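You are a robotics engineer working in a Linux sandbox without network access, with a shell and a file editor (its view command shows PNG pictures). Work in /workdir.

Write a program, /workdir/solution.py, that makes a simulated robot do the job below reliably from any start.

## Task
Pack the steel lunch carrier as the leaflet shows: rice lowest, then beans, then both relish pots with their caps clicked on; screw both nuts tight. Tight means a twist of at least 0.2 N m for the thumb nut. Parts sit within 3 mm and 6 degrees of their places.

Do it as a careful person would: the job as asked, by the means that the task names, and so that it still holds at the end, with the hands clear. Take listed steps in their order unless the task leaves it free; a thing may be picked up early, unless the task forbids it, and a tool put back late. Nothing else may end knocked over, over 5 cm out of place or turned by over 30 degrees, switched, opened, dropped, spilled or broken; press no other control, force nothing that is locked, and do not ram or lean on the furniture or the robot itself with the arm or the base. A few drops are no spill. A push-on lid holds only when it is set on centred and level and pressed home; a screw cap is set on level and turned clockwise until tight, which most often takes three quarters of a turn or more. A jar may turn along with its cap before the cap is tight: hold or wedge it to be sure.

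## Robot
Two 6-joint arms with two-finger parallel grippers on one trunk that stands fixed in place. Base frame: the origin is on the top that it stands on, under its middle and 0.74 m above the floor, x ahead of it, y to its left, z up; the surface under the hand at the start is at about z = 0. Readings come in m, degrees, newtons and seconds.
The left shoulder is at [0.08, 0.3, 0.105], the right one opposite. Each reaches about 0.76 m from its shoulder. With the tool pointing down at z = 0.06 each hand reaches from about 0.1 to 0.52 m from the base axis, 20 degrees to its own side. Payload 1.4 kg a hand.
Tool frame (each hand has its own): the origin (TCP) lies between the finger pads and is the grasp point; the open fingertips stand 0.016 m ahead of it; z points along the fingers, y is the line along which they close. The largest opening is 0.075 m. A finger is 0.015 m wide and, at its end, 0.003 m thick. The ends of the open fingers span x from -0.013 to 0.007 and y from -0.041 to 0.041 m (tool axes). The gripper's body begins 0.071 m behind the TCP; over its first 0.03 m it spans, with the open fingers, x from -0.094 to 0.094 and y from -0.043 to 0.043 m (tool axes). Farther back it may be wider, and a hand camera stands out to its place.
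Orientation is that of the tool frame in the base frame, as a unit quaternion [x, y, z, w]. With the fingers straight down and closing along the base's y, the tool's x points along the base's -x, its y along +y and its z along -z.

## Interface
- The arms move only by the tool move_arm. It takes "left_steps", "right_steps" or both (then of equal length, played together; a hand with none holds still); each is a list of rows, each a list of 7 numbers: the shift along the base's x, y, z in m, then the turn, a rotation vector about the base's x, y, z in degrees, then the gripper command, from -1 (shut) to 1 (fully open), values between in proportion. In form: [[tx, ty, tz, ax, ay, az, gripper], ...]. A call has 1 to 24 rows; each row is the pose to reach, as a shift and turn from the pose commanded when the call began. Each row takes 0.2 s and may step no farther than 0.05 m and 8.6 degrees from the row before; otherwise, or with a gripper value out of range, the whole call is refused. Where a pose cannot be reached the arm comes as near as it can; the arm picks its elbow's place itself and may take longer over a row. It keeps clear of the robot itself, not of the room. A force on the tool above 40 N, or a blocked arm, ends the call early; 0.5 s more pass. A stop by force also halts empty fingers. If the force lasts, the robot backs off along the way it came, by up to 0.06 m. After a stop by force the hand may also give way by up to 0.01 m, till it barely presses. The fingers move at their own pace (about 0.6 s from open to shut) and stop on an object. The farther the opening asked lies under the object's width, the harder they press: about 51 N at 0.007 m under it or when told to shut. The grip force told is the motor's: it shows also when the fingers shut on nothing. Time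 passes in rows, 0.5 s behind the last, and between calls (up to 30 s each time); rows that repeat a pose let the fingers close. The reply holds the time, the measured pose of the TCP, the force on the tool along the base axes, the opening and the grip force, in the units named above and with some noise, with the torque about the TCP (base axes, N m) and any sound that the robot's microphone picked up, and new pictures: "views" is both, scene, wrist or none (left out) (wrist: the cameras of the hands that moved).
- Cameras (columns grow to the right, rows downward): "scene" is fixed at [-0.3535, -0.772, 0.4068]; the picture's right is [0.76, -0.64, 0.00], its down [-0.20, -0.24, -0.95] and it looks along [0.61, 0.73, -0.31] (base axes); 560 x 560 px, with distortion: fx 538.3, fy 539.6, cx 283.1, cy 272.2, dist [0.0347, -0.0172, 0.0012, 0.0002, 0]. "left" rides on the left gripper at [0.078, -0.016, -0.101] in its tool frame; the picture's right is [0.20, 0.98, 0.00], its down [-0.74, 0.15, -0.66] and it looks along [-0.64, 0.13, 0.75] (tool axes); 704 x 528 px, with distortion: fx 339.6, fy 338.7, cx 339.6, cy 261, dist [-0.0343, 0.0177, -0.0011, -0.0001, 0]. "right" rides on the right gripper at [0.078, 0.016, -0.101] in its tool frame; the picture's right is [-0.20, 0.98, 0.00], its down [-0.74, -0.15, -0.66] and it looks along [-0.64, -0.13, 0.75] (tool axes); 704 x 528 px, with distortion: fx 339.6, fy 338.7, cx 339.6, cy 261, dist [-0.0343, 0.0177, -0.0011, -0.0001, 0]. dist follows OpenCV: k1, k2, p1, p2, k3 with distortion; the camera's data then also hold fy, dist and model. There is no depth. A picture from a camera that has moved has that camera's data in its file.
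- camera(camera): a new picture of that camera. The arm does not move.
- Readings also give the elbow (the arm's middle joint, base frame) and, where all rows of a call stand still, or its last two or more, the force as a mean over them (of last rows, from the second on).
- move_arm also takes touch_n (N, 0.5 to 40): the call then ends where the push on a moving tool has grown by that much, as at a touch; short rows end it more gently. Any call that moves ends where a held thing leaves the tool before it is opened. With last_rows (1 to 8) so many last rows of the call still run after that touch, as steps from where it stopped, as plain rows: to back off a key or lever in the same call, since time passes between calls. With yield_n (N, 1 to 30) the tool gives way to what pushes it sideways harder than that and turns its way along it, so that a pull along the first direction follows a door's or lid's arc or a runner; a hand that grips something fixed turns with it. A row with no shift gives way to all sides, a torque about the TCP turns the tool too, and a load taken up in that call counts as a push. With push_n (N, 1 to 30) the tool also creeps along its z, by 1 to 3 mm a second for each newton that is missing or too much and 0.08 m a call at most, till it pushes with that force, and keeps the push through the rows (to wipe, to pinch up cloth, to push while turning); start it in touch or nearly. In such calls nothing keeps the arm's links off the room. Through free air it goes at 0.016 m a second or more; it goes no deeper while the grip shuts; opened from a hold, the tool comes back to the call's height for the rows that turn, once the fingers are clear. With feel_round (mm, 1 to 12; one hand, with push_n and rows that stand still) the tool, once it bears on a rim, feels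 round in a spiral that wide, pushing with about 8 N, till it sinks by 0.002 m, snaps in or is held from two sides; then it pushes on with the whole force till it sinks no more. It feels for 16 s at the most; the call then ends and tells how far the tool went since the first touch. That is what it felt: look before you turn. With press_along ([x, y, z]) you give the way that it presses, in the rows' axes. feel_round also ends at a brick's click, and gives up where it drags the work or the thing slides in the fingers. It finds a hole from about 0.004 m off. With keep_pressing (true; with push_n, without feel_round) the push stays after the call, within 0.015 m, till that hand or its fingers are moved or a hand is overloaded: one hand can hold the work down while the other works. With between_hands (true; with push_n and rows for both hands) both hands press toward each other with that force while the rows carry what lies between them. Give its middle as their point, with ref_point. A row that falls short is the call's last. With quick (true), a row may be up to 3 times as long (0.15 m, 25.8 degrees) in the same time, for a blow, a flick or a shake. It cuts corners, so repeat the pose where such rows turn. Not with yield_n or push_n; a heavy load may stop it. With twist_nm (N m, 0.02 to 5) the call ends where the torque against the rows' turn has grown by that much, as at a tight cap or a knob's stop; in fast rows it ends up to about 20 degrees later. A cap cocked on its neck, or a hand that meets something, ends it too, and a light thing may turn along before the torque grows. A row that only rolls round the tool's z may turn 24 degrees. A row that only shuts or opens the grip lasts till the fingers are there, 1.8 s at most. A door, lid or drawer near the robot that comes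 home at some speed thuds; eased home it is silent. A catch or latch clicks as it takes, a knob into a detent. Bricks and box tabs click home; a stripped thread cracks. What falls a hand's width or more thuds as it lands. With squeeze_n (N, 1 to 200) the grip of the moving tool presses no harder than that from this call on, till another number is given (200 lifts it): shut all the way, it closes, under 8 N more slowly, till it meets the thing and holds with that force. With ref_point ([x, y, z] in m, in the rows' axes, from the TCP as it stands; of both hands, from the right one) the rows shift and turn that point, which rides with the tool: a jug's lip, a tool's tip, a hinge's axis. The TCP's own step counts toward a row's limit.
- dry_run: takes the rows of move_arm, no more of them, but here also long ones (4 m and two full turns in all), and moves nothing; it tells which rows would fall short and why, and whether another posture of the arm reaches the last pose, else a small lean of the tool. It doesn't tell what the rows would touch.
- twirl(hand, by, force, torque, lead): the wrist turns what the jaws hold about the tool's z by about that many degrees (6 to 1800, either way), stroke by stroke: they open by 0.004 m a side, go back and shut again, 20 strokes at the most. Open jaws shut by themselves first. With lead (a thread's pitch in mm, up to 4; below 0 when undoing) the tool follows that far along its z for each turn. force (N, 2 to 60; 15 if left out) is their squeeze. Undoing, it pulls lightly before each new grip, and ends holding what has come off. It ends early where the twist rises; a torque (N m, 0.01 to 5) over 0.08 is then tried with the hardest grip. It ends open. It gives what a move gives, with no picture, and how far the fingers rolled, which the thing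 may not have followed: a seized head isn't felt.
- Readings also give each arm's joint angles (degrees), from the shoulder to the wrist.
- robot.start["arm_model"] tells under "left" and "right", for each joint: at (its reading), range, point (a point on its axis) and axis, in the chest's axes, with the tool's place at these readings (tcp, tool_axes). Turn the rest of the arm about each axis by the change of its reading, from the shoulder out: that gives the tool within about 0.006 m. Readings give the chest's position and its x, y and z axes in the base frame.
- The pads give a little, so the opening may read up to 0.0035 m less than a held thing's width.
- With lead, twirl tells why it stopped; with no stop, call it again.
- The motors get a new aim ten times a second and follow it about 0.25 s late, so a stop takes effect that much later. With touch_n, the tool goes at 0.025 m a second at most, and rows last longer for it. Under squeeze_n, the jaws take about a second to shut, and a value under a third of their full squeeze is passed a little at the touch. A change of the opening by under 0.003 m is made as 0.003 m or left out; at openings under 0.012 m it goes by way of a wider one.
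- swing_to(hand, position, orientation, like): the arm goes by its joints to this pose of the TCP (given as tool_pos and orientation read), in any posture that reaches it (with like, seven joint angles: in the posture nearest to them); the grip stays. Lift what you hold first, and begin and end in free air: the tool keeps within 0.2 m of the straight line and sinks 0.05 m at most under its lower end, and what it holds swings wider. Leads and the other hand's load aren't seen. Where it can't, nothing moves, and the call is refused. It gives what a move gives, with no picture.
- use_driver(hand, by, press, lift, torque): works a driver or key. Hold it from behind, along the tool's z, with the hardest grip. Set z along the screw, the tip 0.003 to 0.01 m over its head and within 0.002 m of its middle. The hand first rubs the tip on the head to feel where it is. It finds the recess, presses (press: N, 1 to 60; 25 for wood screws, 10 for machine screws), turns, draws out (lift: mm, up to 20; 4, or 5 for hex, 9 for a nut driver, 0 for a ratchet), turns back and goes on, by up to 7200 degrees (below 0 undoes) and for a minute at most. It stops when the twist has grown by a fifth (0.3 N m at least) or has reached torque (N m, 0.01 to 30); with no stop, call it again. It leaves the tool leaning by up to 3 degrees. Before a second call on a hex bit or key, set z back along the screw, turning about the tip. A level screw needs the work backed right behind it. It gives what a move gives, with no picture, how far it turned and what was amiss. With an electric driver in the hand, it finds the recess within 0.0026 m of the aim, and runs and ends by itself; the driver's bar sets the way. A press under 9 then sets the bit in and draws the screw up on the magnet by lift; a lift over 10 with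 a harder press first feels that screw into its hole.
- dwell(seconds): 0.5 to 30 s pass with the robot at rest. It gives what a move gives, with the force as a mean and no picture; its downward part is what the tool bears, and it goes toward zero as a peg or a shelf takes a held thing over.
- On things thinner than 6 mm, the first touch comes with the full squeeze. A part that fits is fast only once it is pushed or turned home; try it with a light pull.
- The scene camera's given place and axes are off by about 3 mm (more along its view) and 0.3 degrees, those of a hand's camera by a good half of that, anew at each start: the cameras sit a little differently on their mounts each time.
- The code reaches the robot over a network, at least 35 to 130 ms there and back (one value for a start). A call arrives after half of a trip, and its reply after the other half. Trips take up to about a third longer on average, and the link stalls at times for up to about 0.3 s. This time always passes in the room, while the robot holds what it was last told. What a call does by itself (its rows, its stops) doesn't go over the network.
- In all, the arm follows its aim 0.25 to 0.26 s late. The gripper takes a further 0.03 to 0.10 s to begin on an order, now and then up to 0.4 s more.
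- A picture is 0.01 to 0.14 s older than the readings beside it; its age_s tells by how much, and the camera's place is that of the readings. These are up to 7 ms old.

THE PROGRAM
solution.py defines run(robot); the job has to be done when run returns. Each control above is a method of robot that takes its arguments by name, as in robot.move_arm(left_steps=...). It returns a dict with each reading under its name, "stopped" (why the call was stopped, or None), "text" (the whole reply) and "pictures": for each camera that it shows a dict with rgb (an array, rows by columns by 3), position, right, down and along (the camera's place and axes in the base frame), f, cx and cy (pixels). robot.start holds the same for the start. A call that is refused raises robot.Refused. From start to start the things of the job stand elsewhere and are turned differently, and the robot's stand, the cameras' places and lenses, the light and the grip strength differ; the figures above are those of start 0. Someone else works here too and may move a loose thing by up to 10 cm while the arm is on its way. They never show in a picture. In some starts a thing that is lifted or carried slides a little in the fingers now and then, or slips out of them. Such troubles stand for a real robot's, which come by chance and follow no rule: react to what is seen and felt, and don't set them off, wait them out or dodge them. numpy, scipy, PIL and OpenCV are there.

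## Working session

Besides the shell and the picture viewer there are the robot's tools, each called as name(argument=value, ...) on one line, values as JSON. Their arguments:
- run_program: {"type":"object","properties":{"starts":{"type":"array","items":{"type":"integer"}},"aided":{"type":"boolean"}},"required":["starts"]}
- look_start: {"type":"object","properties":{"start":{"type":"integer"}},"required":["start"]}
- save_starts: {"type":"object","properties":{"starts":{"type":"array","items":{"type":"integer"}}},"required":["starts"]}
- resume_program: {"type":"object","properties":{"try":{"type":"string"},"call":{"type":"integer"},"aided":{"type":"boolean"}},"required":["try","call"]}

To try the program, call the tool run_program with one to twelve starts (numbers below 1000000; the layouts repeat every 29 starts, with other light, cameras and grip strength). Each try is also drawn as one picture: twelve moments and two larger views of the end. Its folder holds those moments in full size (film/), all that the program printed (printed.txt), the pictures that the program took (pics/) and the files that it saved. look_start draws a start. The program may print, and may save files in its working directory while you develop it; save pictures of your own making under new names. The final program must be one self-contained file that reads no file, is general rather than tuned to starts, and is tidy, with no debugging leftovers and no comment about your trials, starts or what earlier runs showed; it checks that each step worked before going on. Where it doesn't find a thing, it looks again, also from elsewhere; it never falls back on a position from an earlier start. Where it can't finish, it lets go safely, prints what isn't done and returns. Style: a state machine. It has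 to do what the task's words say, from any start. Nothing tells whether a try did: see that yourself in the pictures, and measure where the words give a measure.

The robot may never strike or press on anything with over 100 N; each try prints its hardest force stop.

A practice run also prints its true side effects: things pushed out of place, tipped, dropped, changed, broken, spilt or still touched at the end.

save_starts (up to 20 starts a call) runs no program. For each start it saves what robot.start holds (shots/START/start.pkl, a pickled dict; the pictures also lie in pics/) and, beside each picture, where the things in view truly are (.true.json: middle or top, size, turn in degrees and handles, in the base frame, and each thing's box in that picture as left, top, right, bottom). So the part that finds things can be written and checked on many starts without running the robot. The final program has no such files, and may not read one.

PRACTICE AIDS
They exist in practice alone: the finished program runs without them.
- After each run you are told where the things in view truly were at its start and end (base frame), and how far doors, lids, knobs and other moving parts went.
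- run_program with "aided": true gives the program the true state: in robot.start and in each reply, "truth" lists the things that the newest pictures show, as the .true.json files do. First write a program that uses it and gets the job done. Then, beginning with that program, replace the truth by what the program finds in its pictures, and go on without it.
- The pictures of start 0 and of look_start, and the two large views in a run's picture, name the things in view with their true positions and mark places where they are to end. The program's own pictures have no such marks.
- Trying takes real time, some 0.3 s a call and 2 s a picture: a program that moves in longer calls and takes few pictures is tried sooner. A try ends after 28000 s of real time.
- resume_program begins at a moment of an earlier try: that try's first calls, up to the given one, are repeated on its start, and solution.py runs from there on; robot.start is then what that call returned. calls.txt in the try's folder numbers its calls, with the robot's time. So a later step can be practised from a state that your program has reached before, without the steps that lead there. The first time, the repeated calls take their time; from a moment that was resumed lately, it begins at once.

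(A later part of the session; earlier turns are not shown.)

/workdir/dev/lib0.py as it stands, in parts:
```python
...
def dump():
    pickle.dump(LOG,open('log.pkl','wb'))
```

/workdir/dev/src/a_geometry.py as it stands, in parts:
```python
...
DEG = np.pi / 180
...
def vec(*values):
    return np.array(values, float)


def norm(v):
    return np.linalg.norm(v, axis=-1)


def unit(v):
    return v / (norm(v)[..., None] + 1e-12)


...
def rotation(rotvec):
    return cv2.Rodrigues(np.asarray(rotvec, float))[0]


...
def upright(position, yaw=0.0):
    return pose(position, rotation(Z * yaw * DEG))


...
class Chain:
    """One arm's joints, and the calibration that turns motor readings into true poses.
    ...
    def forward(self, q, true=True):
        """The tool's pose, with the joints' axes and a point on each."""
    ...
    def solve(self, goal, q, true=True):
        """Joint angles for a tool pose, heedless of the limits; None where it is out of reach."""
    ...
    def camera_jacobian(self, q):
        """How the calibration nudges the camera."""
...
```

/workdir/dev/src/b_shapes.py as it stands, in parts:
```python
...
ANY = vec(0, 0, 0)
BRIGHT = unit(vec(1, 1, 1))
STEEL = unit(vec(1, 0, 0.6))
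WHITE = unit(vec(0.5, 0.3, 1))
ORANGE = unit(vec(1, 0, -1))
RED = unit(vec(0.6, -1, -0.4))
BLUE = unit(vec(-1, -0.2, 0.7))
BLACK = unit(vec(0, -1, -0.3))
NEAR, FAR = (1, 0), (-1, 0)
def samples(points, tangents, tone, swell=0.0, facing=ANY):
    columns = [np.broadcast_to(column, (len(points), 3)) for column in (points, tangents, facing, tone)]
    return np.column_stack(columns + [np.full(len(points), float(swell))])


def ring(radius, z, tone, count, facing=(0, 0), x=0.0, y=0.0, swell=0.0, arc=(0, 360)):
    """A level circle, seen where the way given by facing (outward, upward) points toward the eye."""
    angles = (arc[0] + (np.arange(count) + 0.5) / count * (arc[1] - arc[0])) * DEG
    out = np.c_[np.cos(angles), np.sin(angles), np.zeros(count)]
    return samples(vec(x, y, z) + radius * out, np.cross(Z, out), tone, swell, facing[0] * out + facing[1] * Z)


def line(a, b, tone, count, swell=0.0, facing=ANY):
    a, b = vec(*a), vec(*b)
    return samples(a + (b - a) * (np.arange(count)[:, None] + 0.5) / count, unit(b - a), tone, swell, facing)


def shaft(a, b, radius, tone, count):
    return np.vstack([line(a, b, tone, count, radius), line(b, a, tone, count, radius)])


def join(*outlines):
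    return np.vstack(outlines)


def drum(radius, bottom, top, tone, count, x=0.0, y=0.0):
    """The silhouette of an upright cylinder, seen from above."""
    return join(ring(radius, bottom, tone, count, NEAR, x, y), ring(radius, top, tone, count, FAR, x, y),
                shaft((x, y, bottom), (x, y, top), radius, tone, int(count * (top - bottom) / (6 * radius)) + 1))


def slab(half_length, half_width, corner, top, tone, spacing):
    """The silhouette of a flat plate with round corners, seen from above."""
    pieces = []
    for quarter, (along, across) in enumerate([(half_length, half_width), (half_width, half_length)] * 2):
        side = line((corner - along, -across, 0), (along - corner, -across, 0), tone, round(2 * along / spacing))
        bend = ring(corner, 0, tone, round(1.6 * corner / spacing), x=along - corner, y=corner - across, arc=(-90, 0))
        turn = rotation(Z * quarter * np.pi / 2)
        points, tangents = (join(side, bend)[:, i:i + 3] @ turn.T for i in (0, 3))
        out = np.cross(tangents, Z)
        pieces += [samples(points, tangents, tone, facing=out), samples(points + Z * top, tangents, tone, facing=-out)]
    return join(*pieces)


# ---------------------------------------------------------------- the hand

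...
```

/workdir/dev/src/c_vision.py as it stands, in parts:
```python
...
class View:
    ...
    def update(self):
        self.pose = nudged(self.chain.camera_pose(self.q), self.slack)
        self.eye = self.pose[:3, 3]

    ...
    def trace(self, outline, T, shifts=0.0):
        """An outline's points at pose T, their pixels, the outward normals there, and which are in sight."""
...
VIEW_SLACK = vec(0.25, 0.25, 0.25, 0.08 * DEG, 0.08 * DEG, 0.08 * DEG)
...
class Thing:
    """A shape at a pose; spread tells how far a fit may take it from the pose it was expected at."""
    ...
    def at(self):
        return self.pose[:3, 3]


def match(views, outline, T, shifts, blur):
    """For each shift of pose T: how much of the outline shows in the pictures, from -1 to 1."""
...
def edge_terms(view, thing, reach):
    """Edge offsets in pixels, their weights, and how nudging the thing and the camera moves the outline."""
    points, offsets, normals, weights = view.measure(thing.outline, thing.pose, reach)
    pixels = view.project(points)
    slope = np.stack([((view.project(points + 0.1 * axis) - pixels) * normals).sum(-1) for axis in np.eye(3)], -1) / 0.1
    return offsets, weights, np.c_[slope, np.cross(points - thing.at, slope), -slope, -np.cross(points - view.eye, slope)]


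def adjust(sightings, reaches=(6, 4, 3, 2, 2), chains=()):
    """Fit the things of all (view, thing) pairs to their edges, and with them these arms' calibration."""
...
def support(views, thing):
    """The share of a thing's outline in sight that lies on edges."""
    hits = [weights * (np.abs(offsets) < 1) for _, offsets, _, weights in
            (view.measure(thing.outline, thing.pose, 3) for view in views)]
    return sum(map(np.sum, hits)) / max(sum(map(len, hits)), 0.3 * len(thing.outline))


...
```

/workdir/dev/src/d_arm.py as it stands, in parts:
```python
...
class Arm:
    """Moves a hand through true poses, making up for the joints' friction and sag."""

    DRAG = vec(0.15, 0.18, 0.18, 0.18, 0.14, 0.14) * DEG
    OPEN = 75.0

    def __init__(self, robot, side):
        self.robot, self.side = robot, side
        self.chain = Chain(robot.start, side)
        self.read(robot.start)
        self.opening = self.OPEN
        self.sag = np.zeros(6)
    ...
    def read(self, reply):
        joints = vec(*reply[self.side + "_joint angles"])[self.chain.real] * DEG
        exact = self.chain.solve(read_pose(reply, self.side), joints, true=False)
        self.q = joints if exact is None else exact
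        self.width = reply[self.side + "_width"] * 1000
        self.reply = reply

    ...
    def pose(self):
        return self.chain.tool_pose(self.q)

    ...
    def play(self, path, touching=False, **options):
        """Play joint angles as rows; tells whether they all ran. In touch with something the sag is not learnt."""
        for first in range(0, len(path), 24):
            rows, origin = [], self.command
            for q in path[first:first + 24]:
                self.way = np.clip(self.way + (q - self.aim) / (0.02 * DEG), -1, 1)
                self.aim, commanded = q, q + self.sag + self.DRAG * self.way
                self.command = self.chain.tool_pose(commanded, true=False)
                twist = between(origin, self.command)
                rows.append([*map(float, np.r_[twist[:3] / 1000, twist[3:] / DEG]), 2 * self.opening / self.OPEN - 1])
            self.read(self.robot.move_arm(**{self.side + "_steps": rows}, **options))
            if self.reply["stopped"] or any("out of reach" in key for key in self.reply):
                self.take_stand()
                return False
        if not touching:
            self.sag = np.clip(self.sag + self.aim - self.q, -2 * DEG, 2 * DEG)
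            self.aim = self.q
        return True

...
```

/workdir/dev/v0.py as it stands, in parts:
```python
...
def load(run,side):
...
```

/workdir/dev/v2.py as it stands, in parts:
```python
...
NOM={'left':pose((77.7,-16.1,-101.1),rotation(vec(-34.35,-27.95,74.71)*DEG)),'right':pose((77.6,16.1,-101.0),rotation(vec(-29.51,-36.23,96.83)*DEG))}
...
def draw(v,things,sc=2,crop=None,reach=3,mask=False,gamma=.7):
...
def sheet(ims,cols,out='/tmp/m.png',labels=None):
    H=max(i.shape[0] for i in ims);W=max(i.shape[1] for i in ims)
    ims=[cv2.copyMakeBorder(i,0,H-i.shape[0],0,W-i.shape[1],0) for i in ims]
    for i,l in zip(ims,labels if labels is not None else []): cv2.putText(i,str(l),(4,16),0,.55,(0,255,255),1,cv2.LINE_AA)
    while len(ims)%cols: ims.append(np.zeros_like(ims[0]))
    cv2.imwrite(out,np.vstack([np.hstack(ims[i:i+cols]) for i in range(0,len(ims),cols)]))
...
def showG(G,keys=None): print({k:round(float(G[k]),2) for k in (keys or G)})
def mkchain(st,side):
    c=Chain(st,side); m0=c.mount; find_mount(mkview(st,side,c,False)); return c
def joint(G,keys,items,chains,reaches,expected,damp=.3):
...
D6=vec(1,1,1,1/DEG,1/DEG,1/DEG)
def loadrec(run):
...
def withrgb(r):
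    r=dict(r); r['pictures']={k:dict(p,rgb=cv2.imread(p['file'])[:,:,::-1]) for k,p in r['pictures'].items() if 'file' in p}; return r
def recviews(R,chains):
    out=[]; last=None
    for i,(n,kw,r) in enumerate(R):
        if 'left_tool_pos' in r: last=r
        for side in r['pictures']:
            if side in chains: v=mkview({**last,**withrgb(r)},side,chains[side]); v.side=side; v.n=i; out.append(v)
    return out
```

```bash
cd /workdir/dev; python3 - <<'E'
s=open('src/d_arm.py').read()
s=s.replace("self.way + (q - self.aim) / (0.02 * DEG)","self.way + (q - self.aim) / (0.1 * DEG)")
s=s.replace('''        for first in range(0, len(path), 24):
''','''        self.way = self.way * touching
        for first in range(0, len(path), 24):
''')
s=s.replace("self.sag + self.aim - self.q,","self.sag + 0.45 * (self.aim - self.q),").replace("vec(0.15, 0.18, 0.18, 0.18, 0.14, 0.14)","vec(0.16, 0.22, 0.17, 0.21, 0.18, 0.17)")
open('src/d_arm.py','w').write(s)
s=open('src/b_shapes.py').read()
a=s.index('def slab('); b=s.index('# ---------------------------------------------------------------- the hand')
s=s[:a]+'''def plate(half_length, half_width, corner, middle, tone, spacing):
    """The top edge of a flat plate with round corners."""
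    pieces = []
    for quarter, (along, across) in enumerate([(half_length, half_width), (half_width, half_length)] * 2):
        side = line((corner - along, -across, 0), (along - corner, -across, 0), tone, round(2 * along / spacing))
        bend = ring(corner, 0, tone, round(1.6 * corner / spacing), x=along - corner, y=corner - across, arc=(-90, 0))
        points, tangents = (join(side, bend)[:, i:i + 3] @ rotation(Z * quarter * np.pi / 2).T for i in (0, 3))
        pieces.append(samples(points + middle, tangents, tone))
    return join(*pieces)


'''+s[b:]
open('src/b_shapes.py','w').write(s)
E
cat > /tmp/f.py <<'E'
exec(open('/workdir/dev/v2.py').read())
ims=[]
for s,idx in ((0,(2,3)),(3,(5,8)),(7,(9,15)),(12,(1,6)),(20,(4,8))):
    R=loadrec(f'008_start{s}'); st=withrgb(R[0][2]); C={k:mkchain(st,k) for k in NOM}; V=recviews(R,C)
    if s==0: print([(i,v.side[0],v.n) for i,v in enumerate(V)])
    for i in idx: ims.append(draw(V[i],[],.85,mask=True))
sheet(ims[:9],3)
E
python3 /tmp/f.py
```

```text
[(0, 'r', 0), (1, 'l', 0), (2, 'l', 4), (3, 'l', 7), (4, 'l', 10), (5, 'l', 13), (6, 'l', 16), (7, 'l', 23), (8, 'l', 26), (9, 'l', 29), (10, 'r', 49), (11, 'r', 52), (12, 'r', 55), (13, 'r', 58), (14, 'r', 61), (15, 'r', 68), (16, 'r', 71)]
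```

View /tmp/m.png

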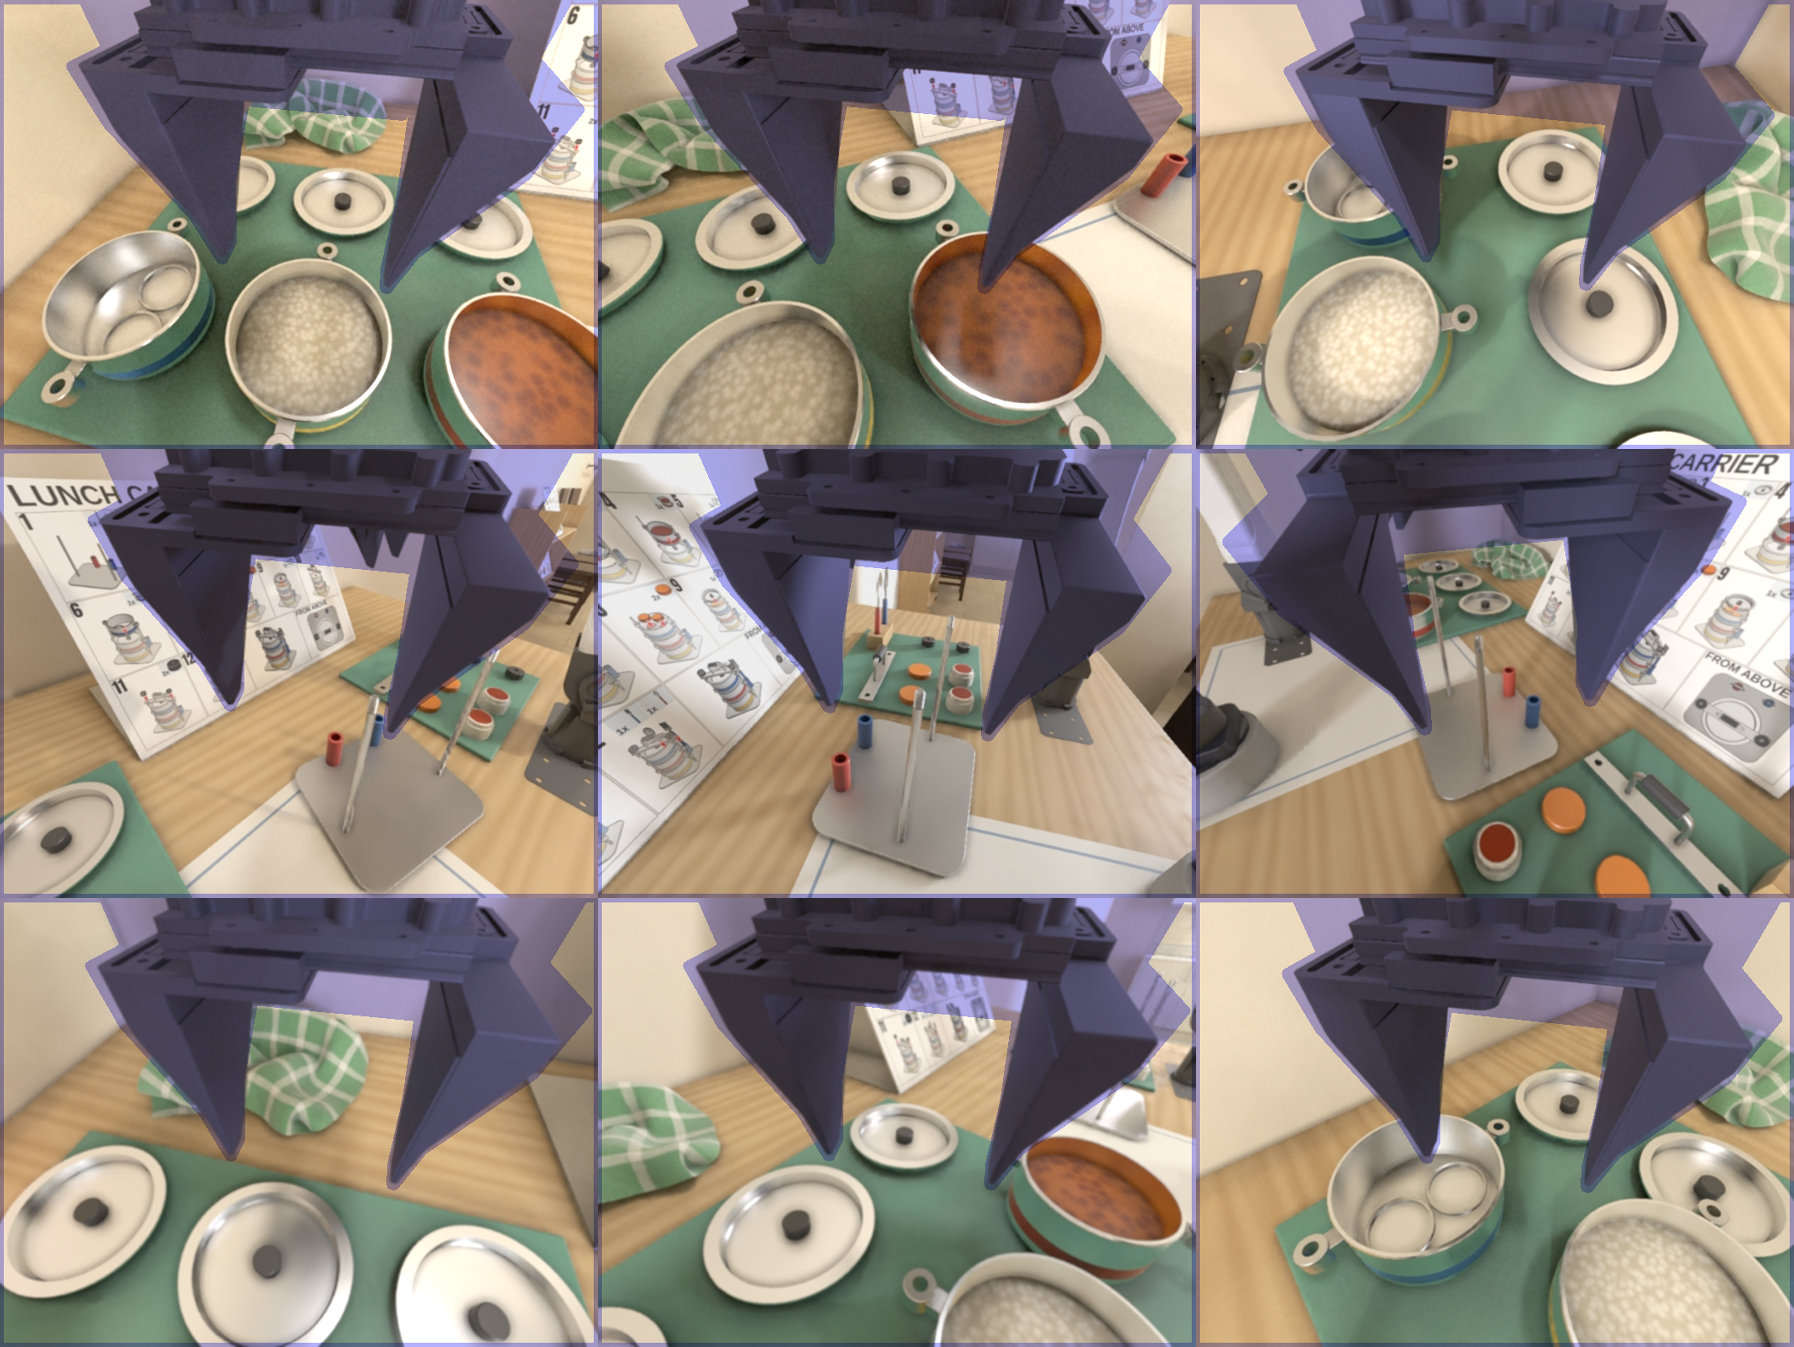

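```bash
cd /workdir/dev; cat > shapefit.py <<'E'
exec(open('/workdir/dev/v2.py').read())
G=dict(pr=19,pdr=13.85,pdz=24.3,psz=17.35,pnr=16,pnz=23.4,cr=19,ctr=18.9,ctz=8.5,nr=12.7,nbr=13.2,nh=3,bl=75,bw=10,bt=3,bh=3.6,bx=64,gr=6.8,gz=39,
 fl=80,fw=70,fc=20,ft=3,fy=14,sx=30,sy=72,sz=43,sr=8.2,sh=5.2,rx=64,rr=3,
 tr=49,tz=45,tb=1.3,ex=64,ez=40,er=8,eh=3.6,wr=48.5,z1=6,z2=16,lr=52.3,lz=12.5,li=44.2,liz=12.5,kr=7,kz=12.5,ox=22,oz=5,orr=20.5)
pot=lambda G: join(ring(G['pdr'],G['pdz'],RED,36),ring(G['pr'],0,WHITE,36,NEAR),shaft((0,0,0),(0,0,17),G['pr'],WHITE,5),ring(G['pr'],G['psz'],WHITE,36,(1,.4)),ring(G['pnr'],G['pnz'],WHITE,36,(-1,-.4)))
cap=lambda G: join(ring(G['cr'],0,ORANGE,40,NEAR),ring(G['ctr'],G['ctz'],ORANGE,40,FAR),shaft((0,0,0),(0,0,9),G['cr'],ORANGE,3))
nut=lambda G: join(drum(12.7,0,16,BLACK,36),ring(G['nbr'],16,BRIGHT,36,NEAR),ring(G['nh'],16,-BRIGHT,14))
bar=lambda G: join(plate(75,G['bw'],0,(0,0,G['bt']),STEEL,5.3),*[ring(G['bh'],G['bt'],-STEEL,14,x=s*G['bx']) for s in(-1,1)],shaft((-18,0,G['gz']),(18,0,G['gz']),G['gr'],BLACK,8))
frame=lambda G: join(plate(G['fl'],G['fw'],G['fc'],(0,G['fy'],G['ft']),ANY,6.1),*[join(drum(G['sr'],G['ft'],G['sz'],t,16,s*G['sx'],G['sy']),ring(G['sh'],G['sz'],-BRIGHT,14,x=s*G['sx'],y=G['sy']),shaft((s*G['rx'],0,6),(s*G['rx'],0,166),G['rr'],ANY,30)) for s,t in((-1,RED),(1,BLUE))])
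def tinf(tone,seats=0):
    return lambda G: join(ring(G['tr'],G['tz'],STEEL,80,swell=G['tb']),ring(G['tr'],G['tz'],ANY,80,(1,0),swell=-G['tb']),*[join(ring(G['er'],G['ez'],STEEL,16,x=s*G['ex'],arc=(-140,140) if s>0 else (40,320)),ring(G['eh'],G['ez'],-BRIGHT,14,x=s*G['ex'])) for s in(-1,1)],
      ring(G['wr'],G['z1'],tone,40,NEAR),ring(G['wr'],G['z2'],-tone,40,NEAR))
rice,bean,rel=tinf(unit(vec(1,.3,-1))),tinf(RED),tinf(unit(vec(-.3,-1,.7)))
lid=lambda G: join(ring(G['lr'],G['lz'],STEEL,80),ring(G['li'],G['liz'],ANY,60),ring(G['kr'],G['kz'],-BRIGHT,20,FAR))
B={'relish pot':pot,'relish pot cap':cap,'thumb nut':nut,'carrying bar':bar,'lunch carrier frame':frame,'rice tin':rice,'bean tin':bean,'relish tin':rel,'dished tin lid':lid}
items=[];chains=[];VV={};TT={};ex={}
for s in (0,3,7,12):
    R=loadrec(f'008_start{s}'); st=withrgb(R[0][2]); C={k:mkchain(st,k) for k in NOM}; V=recviews(R,C); seen={}
    for n,kw,r in R:
        for t in r.get('truth',[]):
            if t['name'] in B: seen[t['name'],tuple(np.round(t['centre'],2))]=t
    T=[]
    for t in seen.values():
        b=B[t['name']]; P=upright(vec(*t['centre'][:2],t['foot_top_z'][0])*1000,t['yaw'])
        if b is frame: P=P@pose((0,-14,0))
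        T.append((Thing(b(G),P,vec(.35,.35,.03,1e-4,1e-4,.3*DEG)*(vec(3,3,1,1,1,1) if b is frame else 1)),b))
    it=[(v,t,b) for v in V for t,b in T if norm(t.at-v.eye)<400 and (b is frame or (t.at[1]>0)==(v.side=='left')) and v.trace(t.outline,t.pose)[3].sum()>15]
    # coarse start from searched positions
    for side,kinds in (('left',(lid,)),('right',(cap,))):
        c=C[side]; vs=[v for v in V if v.side==side][0 if side=='left' else 2]
        best=max(((np.mean([match([vs],t.outline[::2],t.pose,sh[None],4)[0] for t,b in T if b in kinds]),tuple(sh)) for sh in np.array([(x,y,0.) for x in range(-24,25,3) for y in range(-24,25,3)])))
        c.calibration[6:9]=-np.array(best[1])
        for v in V: v.update()
        old={t:t.pose for t,b in T}
        for sub,rs in (([(v,t) for v,t,b in it if v is vs and b in kinds],(12,8,6,4)),([(v,t) for v,t,b in it if v.side==side and b in (lid,cap,pot,nut)],(25,20,15,12,10,8,6,4))):
            adjust(sub,rs,[c])
            for t,b in T: t.pose=old[t]
            for v in V: v.update()
    print(s,joint(G,['rr'],it,list(C.values()),(12,10,8,6,5,4),ex,100))
    items+=it; chains+=list(C.values()); VV[s]=V; TT[s]=T
keys=[k for k in G if k not in('fl','nr','bl','ox','oz','orr')]
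print(joint(G,['z1','z2'],items,chains,(10,8,6),ex))
print(joint(G,keys,items,chains,(4,3,3,2,2,2,2),ex)); showG(G)
for c in chains: print(c.calibration[:6]/DEG,c.calibration[6:9],c.calibration[9:12]/DEG,c.calibration[12:]*D6)
print(np.array([v.slack*D6 for V in VV.values() for v in V]).std(0))
for s in TT: print(s,[round(support([v for v,u,_ in items if u is t],t),2) for t,b in TT[s]])
sheet([draw(VV[s][i],[t for v,t,b in items if v is VV[s][i]],1.3) for s,i in ((0,3),(3,9),(7,11),(12,4))],2)
E
time python3 shapefit.py 2>&1 | sed 's/np.float64//g'
```

```text
0 0.31548339627111227
3 0.3210906344693919
7 0.3107101741455697
12 0.2935776675573871
0.32706467024640884
0.1688209202292473
{'pr': 19.01, 'pdr': 13.8, 'pdz': 24.52, 'psz': 17.7, 'pnr': 16.2, 'pnz': 23.55, 'cr': 18.87, 'ctr': 18.95, 'ctz': 8.62, 'nr': 12.7, 'nbr': 13.16, 'nh': 2.9, 'bl': 75.0, 'bw': 10.15, 'bt': 4.88, 'bh': 3.57, 'bx': 64.05, 'gr': 6.63, 'gz': 39.29, 'fl': 80.0, 'fw': 70.41, 'fc': 20.73, 'ft': 5.14, 'fy': 14.04, 'sx': 30.03, 'sy': 71.71, 'sz': 45.35, 'sr': 8.06, 'sh': 5.15, 'rx': 63.96, 'rr': 2.92, 'tr': 49.19, 'tz': 44.14, 'tb': 1.19, 'ex': 64.11, 'ez': 38.61, 'er': 7.85, 'eh': 3.66, 'wr': 50.21, 'z1': 6.78, 'z2': 18.53, 'lr': 52.16, 'lz': 11.63, 'li': 44.45, 'liz': 11.67, 'kr': 8.9, 'kz': 10.12, 'ox': 22.0, 'oz': 5.0, 'orr': 20.5}
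[ 0.34  0.07  0.29 -1.14  1.52  1.65] [-2.45  0.13 -3.45] [-0.   -0.67 -0.03] [ 0.1  -0.07 -0.68  0.28 -0.15  0.02]
[-0.05 -0.37 -0.15 -4.8  -0.26 -1.63] [-20.83   3.39   0.68] [-0.12  0.21 -0.  ] [ 0.17  0.01 -0.13  0.17 -0.05  0.  ]
[-0.19  0.1  -0.23  1.56  0.21 -1.36] [ 6.61 -1.72 -6.94] [ 0.04 -0.67  0.02] [ 0.04 -0.14 -0.73  0.31 -0.13  0.05]
[ 0.35 -0.08 -0.23  4.9   1.77 -4.53] [21.32  5.47 -8.17] [-0.12 -0.6   0.03] [ 0.13 -0.15 -0.36  0.13 -0.04  0.05]
[ 0.13 -0.07 -0.93  8.33  1.72 -1.2 ] [ 30.05  -6.58 -14.91] [ 0.73 -0.29 -0.01] [-0.08  0.27 -0.89  0.22 -0.19 -0.09]
[ 0.29  0.11  0.03 -0.12  0.67 -0.61] [ 1.14  1.25 -1.61] [-0.1  -0.58  0.03] [-0.16 -0.25 -0.21 -0.03 -0.    0.08]
[-0.21  0.65 -0.76  1.81 -0.22  2.21] [ 5.56  1.74 -7.16] [ 0.07 -0.88  0.02] [ 0.06 -0.2  -0.81  0.21 -0.12  0.06]
[-0.4   0.21 -0.19  5.04 -1.23  0.25] [21.48  0.58 -6.62] [ 0.05 -0.49 -0.04] [ 0.17 -0.08 -0.38  0.11 -0.    0.04]
[0.22 0.2  0.16 0.07 0.07 0.09]
0 [(0.84), (0.91), (1.0), (0.78), (0.98), (0.95), (0.99), (0.83), (0.87), (0.99), (0.95), (0.63), (0.93), (0.67)]
3 [(0.84), (0.89), (0.99), (0.79), (0.98), (0.94), (0.96), (0.85), (0.81), (0.96), (0.89), (0.68), (0.94), (0.62)]
7 [(0.84), (0.86), (0.99), (0.84), (0.99), (0.95), (0.99), (0.84), (0.95), (0.99), (0.61), (0.95), (0.64), (0.83)]
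12 [(0.85), (0.89), (0.98), (0.82), (0.97), (0.87), (0.97), (0.86), (0.88), (0.94), (0.92), (0.64), (0.97), (0.59)]
real	0m16.327s
user	0m17.747s
sys	0m0.390s
```

View /tmp/m.png

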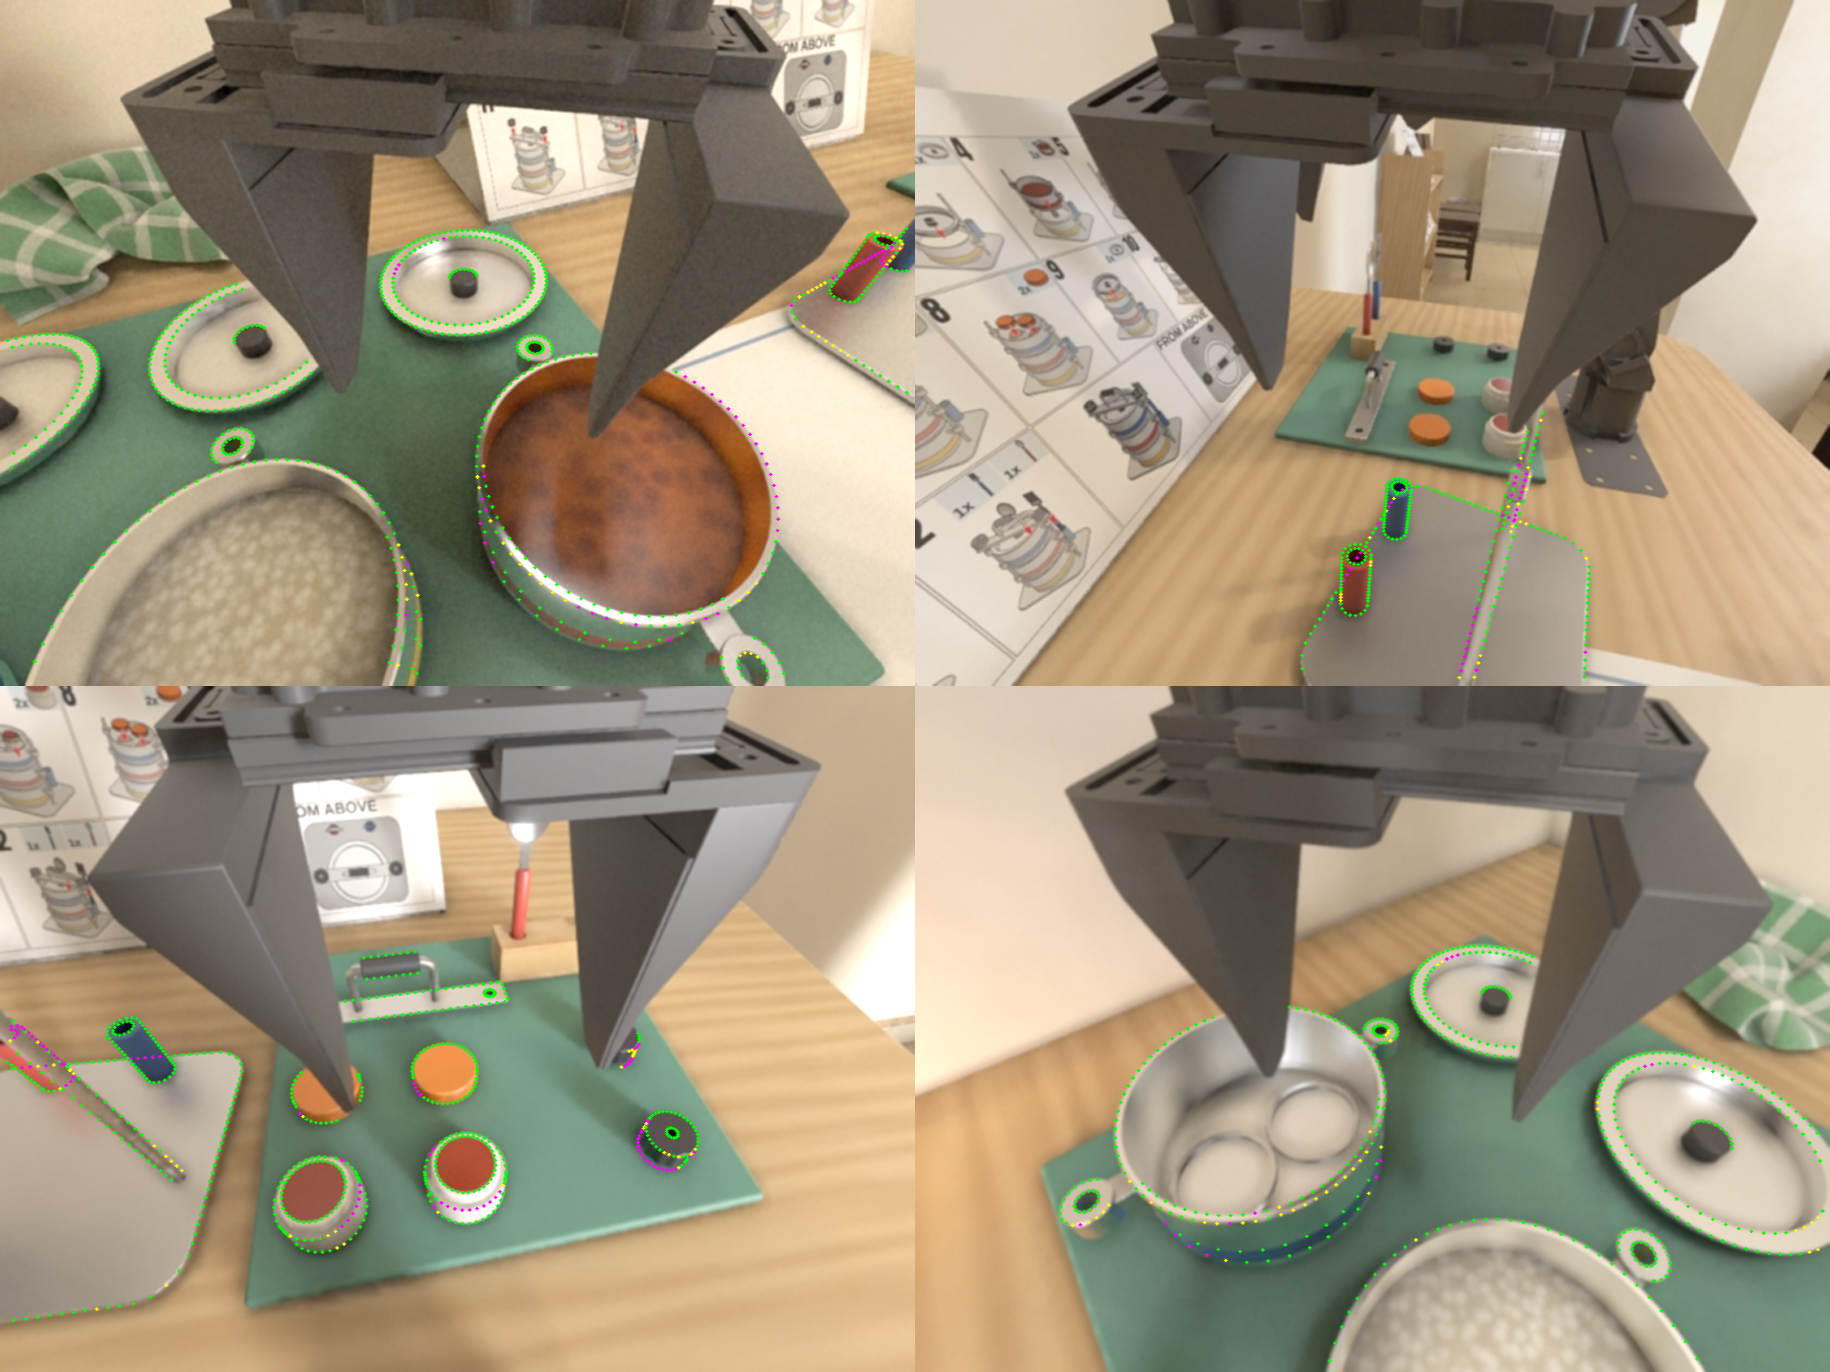

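```bash
cd /workdir/dev; cat > /tmp/f.py <<'E'
src=open('/workdir/dev/shapefit.py').read()
exec(src[:src.index("for c in chains: print")].replace('print(s,joint','(s,joint').replace('showG(G)',''))
def rep(tag):
    print(tag,joint(G,keys,items,chains,(2,2,2,2),ex),np.array([v.slack*D6 for V in VV.values() for v in V]).std(0),'cal',np.mean([np.r_[c.calibration[9:12]/DEG,c.calibration[12:]*D6] for c in chains],0),{k:round(float(G[k]),1) for k in('tz','ez','lz','ft','sz','pdz','bt','tr','lr','rx','ex')})
rep('base')
allv=[v for V in VV.values() for v in V]; f0=[v.focal for v in allv]
for k in (.995,1.005):
    for v,f in zip(allv,f0): v.focal=f*k
    rep(k)
for v,f in zip(allv,f0): v.focal=f
q0=[v.q for v in allv]
for name,fn in (('j2+',lambda q:vec(0,q[1]*.02,0,0,0,0)),('j2-',lambda q:vec(0,-q[1]*.02,0,0,0,0)),('j3+',lambda q:vec(0,0,(q[2]-1.9)*.02,0,0,0)),('j3-',lambda q:vec(0,0,-(q[2]-1.9)*.02,0,0,0))):
    for v,q in zip(allv,q0): v.q=q+fn(q); v.update()
    joint(G,keys,items,chains,(6,4,3),ex); rep(name)
for v,q in zip(allv,q0): v.q=q; v.update()
VIEW_SLACK*=6; joint(G,keys,items,chains,(6,4,3),ex); rep('loose')
for side in NOM:
    for j in range(17):
        vs=[V[j] for V in VV.values() if V[j].side==side]
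        if vs: print(side[0],j,(vs[0].q/DEG).round(0),np.mean([v.slack*D6 for v in vs],0),np.std([v.slack*D6 for v in vs],0))
E
python3 /tmp/f.py
```

```text
0.32706467024640884
0.1688209202292473
base 0.16902818797863267 [0.22 0.2  0.16 0.07 0.07 0.09] cal [ 0.07 -0.5   0.    0.05 -0.08 -0.52  0.18 -0.08  0.02] {'tz': 44.1, 'ez': 38.6, 'lz': 11.6, 'ft': 5.1, 'sz': 45.3, 'pdz': 24.5, 'bt': 4.9, 'tr': 49.2, 'lr': 52.2, 'rx': 64.0, 'ex': 64.1}
0.995 0.1799887333174337 [0.22 0.2  0.15 0.06 0.07 0.08] cal [ 0.04 -0.47 -0.   -0.42 -0.08 -0.42  0.16 -0.11  0.03] {'tz': 44.0, 'ez': 38.5, 'lz': 11.6, 'ft': 5.4, 'sz': 45.5, 'pdz': 24.3, 'bt': 5.0, 'tr': 49.2, 'lr': 52.2, 'rx': 64.0, 'ex': 64.1}
1.005 0.1771827329065763 [0.23 0.2  0.16 0.08 0.07 0.1 ] cal [ 0.08 -0.53  0.    0.52 -0.08 -0.62  0.19 -0.06  0.02] {'tz': 44.2, 'ez': 38.6, 'lz': 11.7, 'ft': 4.9, 'sz': 45.1, 'pdz': 24.7, 'bt': 4.8, 'tr': 49.2, 'lr': 52.2, 'rx': 63.9, 'ex': 64.2}
j2+ 0.1754204695312893 [0.25 0.19 0.2  0.08 0.09 0.08] cal [ 0.07 -0.43 -0.   -0.51  0.02 -0.67  0.22  0.    0.01] {'tz': 44.2, 'ez': 38.7, 'lz': 11.7, 'ft': 5.1, 'sz': 45.3, 'pdz': 24.6, 'bt': 4.9, 'tr': 49.1, 'lr': 52.1, 'rx': 64.0, 'ex': 64.0}
j2- 0.20442858037106773 [0.22 0.25 0.38 0.08 0.11 0.1 ] cal [ 0.05 -0.58  0.    0.62 -0.16 -0.39  0.13 -0.18  0.03] {'tz': 44.0, 'ez': 38.5, 'lz': 11.5, 'ft': 5.2, 'sz': 45.4, 'pdz': 24.5, 'bt': 4.9, 'tr': 49.3, 'lr': 52.2, 'rx': 63.9, 'ex': 64.2}
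j3+ 0.19252019208717747 [0.39 0.2  0.35 0.1  0.17 0.09] cal [-0.01 -0.62 -0.01  0.65  0.01 -0.44  0.1  -0.15 -0.02] {'tz': 43.5, 'ez': 37.9, 'lz': 10.8, 'ft': 5.3, 'sz': 45.5, 'pdz': 24.3, 'bt': 4.8, 'tr': 49.4, 'lr': 52.3, 'rx': 63.9, 'ex': 64.4}
j3- 0.2032763031498696 [0.24 0.24 0.19 0.09 0.09 0.09] cal [ 0.09 -0.31  0.02 -0.27 -0.2  -0.32  0.24  0.    0.07] {'tz': 44.7, 'ez': 38.9, 'lz': 11.8, 'ft': 5.1, 'sz': 45.2, 'pdz': 24.7, 'bt': 4.9, 'tr': 50.2, 'lr': 52.1, 'rx': 64.0, 'ex': 64.0}
loose 0.16379820504295095 [0.5  0.34 0.34 0.21 0.14 0.11] cal [ 0.05 -0.24 -0.   -0.02 -0.03 -0.02  0.04  0.01  0.01] {'tz': 44.4, 'ez': 38.7, 'lz': 11.5, 'ft': 5.0, 'sz': 45.3, 'pdz': 24.2, 'bt': 5.1, 'tr': 50.3, 'lr': 52.1, 'rx': 64.0, 'ex': 64.0}
l 1 [ 0. 26. 72. 84. 90.  0.] [ 0.34 -0.34 -0.2  -0.15 -0.06 -0.1 ] [0.27 0.14 0.15 0.02 0.05 0.02]
l 2 [ -4. -17. 118.  79.  90.  -4.] [ 0.25 -0.18 -0.3  -0.12 -0.28 -0.13] [0.17 0.17 0.26 0.08 0.08 0.05]
l 3 [ 25. -10. 119.  71.  90. -10.] [ 0.2   0.35  0.02 -0.09 -0.13  0.16] [0.52 0.18 0.14 0.06 0.03 0.04]
l 4 [-31. -11. 119.  67.  90.   4.] [-0.41 -0.63  0.39 -0.22 -0.04 -0.14] [0.21 0.2  0.14 0.19 0.06 0.04]
l 5 [-20.   4. 106.  76.  83.  49.] [-0.04  0.68 -0.04  0.07 -0.27  0.04] [0.14 0.16 0.19 0.07 0.04 0.03]
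l 6 [  3.  -9. 115.  68.  76. -67.] [-0.19 -0.07  0.45  0.03  0.07  0.09] [0.09 0.19 0.13 0.05 0.05 0.04]
l 7 [ 50.   8.  91.  81.  90. -30.] [ 0.9  -0.12  0.02 -0.    0.    0.09] [0.23 0.2  0.13 0.03 0.1  0.02]
l 8 [61.  3. 83. 79. 91.  6.] [ 0.2   0.34 -0.17  0.32 -0.01  0.07] [0.33 0.19 0.2  0.11 0.15 0.05]
l 9 [ 58.   9.  78.  71.  78. -30.] [-1.17 -0.05 -0.22  0.44 -0.15 -0.03] [0.41 0.24 0.21 0.1  0.15 0.07]
r 0 [ 0. 26. 72. 84. 90.  1.] [ 0.15  0.04 -0.    0.02  0.01  0.  ] [0.26 0.07 0.01 0.04 0.01 0.  ]
r 10 [ -3. -15. 102.  78.  92.   7.] [-0.35  0.24  0.41  0.06  0.11  0.14] [0.2  0.09 0.09 0.1  0.06 0.06]
r 11 [  3. -20. 120.  80.  91.   3.] [ 0.3   0.09 -0.32 -0.03 -0.17 -0.12] [0.27 0.17 0.19 0.04 0.05 0.01]
r 12 [-22. -13. 124.  69.  90. -12.] [-0.06  0.04 -0.41  0.13 -0.14  0.16] [0.12 0.09 0.18 0.19 0.07 0.01]
r 13 [ -5. -25. 126.  73.  98.  55.] [-0.24  0.11 -0.09 -0.01 -0.12 -0.09] [0.11 0.22 0.18 0.05 0.01 0.05]
r 14 [ 19. -16. 118.  79.  90. -31.] [ 0.45 -0.31 -0.13  0.12 -0.06 -0.1 ] [0.13 0.2  0.23 0.07 0.16 0.06]
r 15 [ 30. -18. 103.  87.  84. -40.] [ 0.05 -0.23  0.55 -0.14 -0.02 -0.09] [0.08 0.2  0.13 0.11 0.07 0.06]
r 16 [ 60. -12.  97.  82.  98.  34.] [-0.25  0.05 -0.03 -0.36  0.02 -0.02] [0.07 0.14 0.41 0.13 0.16 0.04]
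```

```bash
cd /workdir/dev; cat > /tmp/f.py <<'E'
src=open('/workdir/dev/shapefit.py').read()
exec(src[:src.index("for c in chains: print")].replace('print(s,joint','(s,joint').replace('showG(G)',''))
allv=[v for V in VV.values() for v in V]
VIEW_SLACK*=8; joint(G,keys,items,chains,(6,4,3,2,2,2),ex)
D=[]
for v in allv:
    H=np.zeros((6,6))
    for u,t,b in items:
        if u is v:
            off,w,J=edge_terms(v,t,2); w=w*(abs(off)<1); H+=(J[:,6:].T*w)@J[:,6:]
    H=np.linalg.inv(np.linalg.inv(H+np.eye(6)*1e-6)+np.diag(vec(.15,.15,.15,.04*DEG,.04*DEG,.04*DEG)**2))
    c=v.chain; prev=[u for u in allv if u.chain is c and u.n<v.n]
    D.append(dict(k=chains.index(c),q=v.q,L=np.linalg.cholesky(H).T,J=c.camera_jacobian(v.q),e=v.slack,cal=c.calibration,way=np.sign(v.q-prev[-1].q) if prev else v.q*0,fw=c.forward(v.q)))
pickle.dump((D,Chain.SPREAD,G),open('/tmp/D.pkl','wb'))
E
python3 /tmp/f.py >/dev/null; cat > /tmp/g.py <<'E'
import pickle,numpy as np
np.set_printoptions(precision=2,suppress=True,linewidth=200)
D,S,G=pickle.load(open('/tmp/D.pkl','rb')); DEG=np.pi/180
S=S.copy(); S[3]*=2; S[6:9]*=2; S[9:12]*=.3
def feats(d):
    q=d['q']; J=d['J']; T,ax,pt=d['fw']; F={}
    com=[(1.47,(pt[1]+pt[2])/2,1),(.98,(pt[2]+pt[3])/2,2),(.47,pt[4],3),(.4,pt[5],4),(.6,pt[5]*.5+(T[:3,3]-44*T[:3,0])*.5,5)]
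    tau=np.array([sum(m*np.cross(c-pt[i],[0,0,-9.8e-3])@ax[i] for m,c,l in com if l>=i) for i in range(6)])
    for i in range(6):
        F[f'scale{i+1}']=J[:,i]*(q[i]-[0,0,1.9,1.3,1.57,0][i])*.01; F[f'way{i+1}']=J[:,i]*d['way'][i]*DEG
        if 0<i<5: F[f'tau{i+1}']=J[:,i]*tau[i]*DEG; F[f'sgn{i+1}']=J[:,i]*np.tanh(tau[i]/.05)*DEG
    for n,u in (('l2',pt[2]-pt[1]),('l3',pt[3]-pt[2]),('l4',pt[4]-pt[3]),('lz',T[:3,2]),('lx',T[:3,0]),('ly',T[:3,1]),('rad',np.cross(ax[1],[0,0,1])),('lat',ax[1])): F[n]=np.r_[u/np.linalg.norm(u),0,0,0]
    F['fy']=J[:,10]*DEG
    return F
F=[feats(d) for d in D]
def fit(common,each=()):
    n=18+len(each); N=8*n+len(common); A=[];B=[]
    for d,f in zip(D,F):
        M=np.zeros((6,N)); M[:,d['k']*n:d['k']*n+18]=d['J']
        for i,k in enumerate(each): M[:,d['k']*n+18+i]=f[k]
        for i,k in enumerate(common): M[:,8*n+i]=f[k]
        A.append(d['L']@M); B.append(d['L']@(d['e']+d['J']@d['cal']))
    A=np.vstack(A);B=np.concatenate(B); P=np.r_[np.tile(np.r_[S,np.ones(len(each))],8),np.full(len(common),10)]
    x=np.linalg.solve(A.T@A+np.diag(P**-2.),A.T@B); return ((A@x-B)**2).sum()+((x/P)**2).sum(),x[8*n:],x[:8*n].reshape(8,n)
sel=[]; print(fit([])[0],len(D)*6)
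for it in range(6):
    r=sorted((fit(sel+[k])[0],k) for k in F[0] if k not in sel); sel.append(r[0][1]); print([(k,round(c)) for c,k in r[:4]],fit(sel)[1])
r=sorted((fit(sel[:4],[k])[0],k) for k in F[0]); print([(k,round(c)) for c,k in r[:5]])
E
python3 /tmp/g.py
```

```text
1947.2106163045073 408
[('tau4', 1438), ('way1', 1547), ('way4', 1615), ('l4', 1636)] [0.77]
[('way1', 1033), ('fy', 1226), ('rad', 1342), ('tau2', 1343)] [ 0.77 -0.11]
[('fy', 806), ('scale5', 922), ('sgn5', 926), ('tau5', 928)] [ 0.72 -0.12 -0.55]
[('scale5', 683), ('tau5', 687), ('sgn5', 691), ('scale2', 738)] [ 0.79 -0.12 -0.57 -1.61]
[('scale2', 619), ('tau2', 619), ('rad', 625), ('sgn4', 640)] [ 0.77 -0.12 -0.55 -1.58  0.49]
[('sgn4', 567), ('way4', 586), ('tau5', 609), ('scale4', 611)] [ 0.65 -0.12 -0.56 -1.8   0.53  0.11]
[('l3', 597), ('fy', 607), ('tau2', 616), ('scale2', 619), ('way4', 621)]
```

```bash
cd /workdir/dev; python3 - <<'E'
s=open('/tmp/g.py').read()
s=s.replace("    F['fy']","""    F['s4']=J[:,3]*np.sin(q[1]+q[2]+q[3])*DEG; F['c5']=J[:,4]*np.cos(q[4])*DEG; F['s2']=J[:,1]*np.sin(q[1])*DEG; F['s34']=J[:,2]*np.sin(q[1]+q[2]+q[3])*DEG; F['s24']=J[:,1]*np.sin(q[1]+q[2]+q[3])*DEG
    F['fy']""")
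s=s[:s.index('sel=[]')]+"""
for k in (['s4','c5','s2','way1','fy'],['s4','c5','s2','way1','fy','s34','s24'],['s4','c5','s2','way1','fy','way4','way5','way6'],['tau2','tau3','tau4','tau5','way1','fy']): print(k,fit(k)[:2])
x=fit(['s4','c5','s2','way1','fy'])[2]; x[:,:6]/=DEG; x[:,9:12]/=DEG; x[:,15:]/=DEG; print(x)
"""
exec(s)
E
```

```text
['s4', 'c5', 's2', 'way1', 'fy'] (np.float64(623.6258670335096), array([ 1.35,  0.91,  0.28, -0.12, -0.55]))
['s4', 'c5', 's2', 'way1', 'fy', 's34', 's24'] (np.float64(621.6442047894742), array([ 1.27,  0.92,  0.29, -0.12, -0.56,  0.18, -0.17]))
['s4', 'c5', 's2', 'way1', 'fy', 'way4', 'way5', 'way6'] (np.float64(577.6677042128393), array([ 1.02,  1.09,  0.29, -0.12, -0.56, -0.04,  0.02, -0.02]))
['tau2', 'tau3', 'tau4', 'tau5', 'way1', 'fy'] (np.float64(620.8265845977763), array([ 0.04,  0.04,  0.74,  1.27, -0.12, -0.55]))
[[  0.4   -0.08   1.07  -1.91   1.38   1.62  -2.52  -0.12   1.09  -0.07  -0.04  -0.    -0.3    0.05   0.71   0.11  -0.05  -0.  ]
 [  0.09  -0.07   0.63  -5.67  -0.11  -1.56 -21.09   3.19   4.16  -0.05   0.52   0.     0.29   0.07   0.22   0.08  -0.21  -0.02]
 [ -0.16   0.01   0.69   0.64   0.07  -1.36   6.66  -1.96  -2.08  -0.03  -0.1    0.    -0.37  -0.     0.37   0.14  -0.04   0.02]
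 [  0.39   0.07   0.58   4.02   1.83  -4.54  20.95   5.4   -5.16  -0.07  -0.14   0.     0.25  -0.04  -0.37   0.06  -0.2    0.01]
 [  0.28  -0.08  -0.01   7.4    1.63  -1.15  30.23  -6.97 -10.43   0.59   0.22   0.    -0.45   0.56  -0.17   0.08  -0.13  -0.17]
 [  0.37   0.27   0.86  -1.05   0.77  -0.57   0.57   1.12   1.91  -0.05  -0.15   0.    -0.15  -0.12   0.16  -0.09  -0.11   0.03]
 [ -0.18   0.49   0.16   0.89  -0.36   2.21   5.47   1.6   -2.34   0.    -0.26   0.    -0.4   -0.08   0.21   0.03  -0.02   0.04]
 [ -0.37   0.29   0.67   4.14  -1.17   0.26  21.24   0.27  -3.51   0.05  -0.04  -0.     0.19  -0.    -0.41   0.03  -0.15   0.01]]
```

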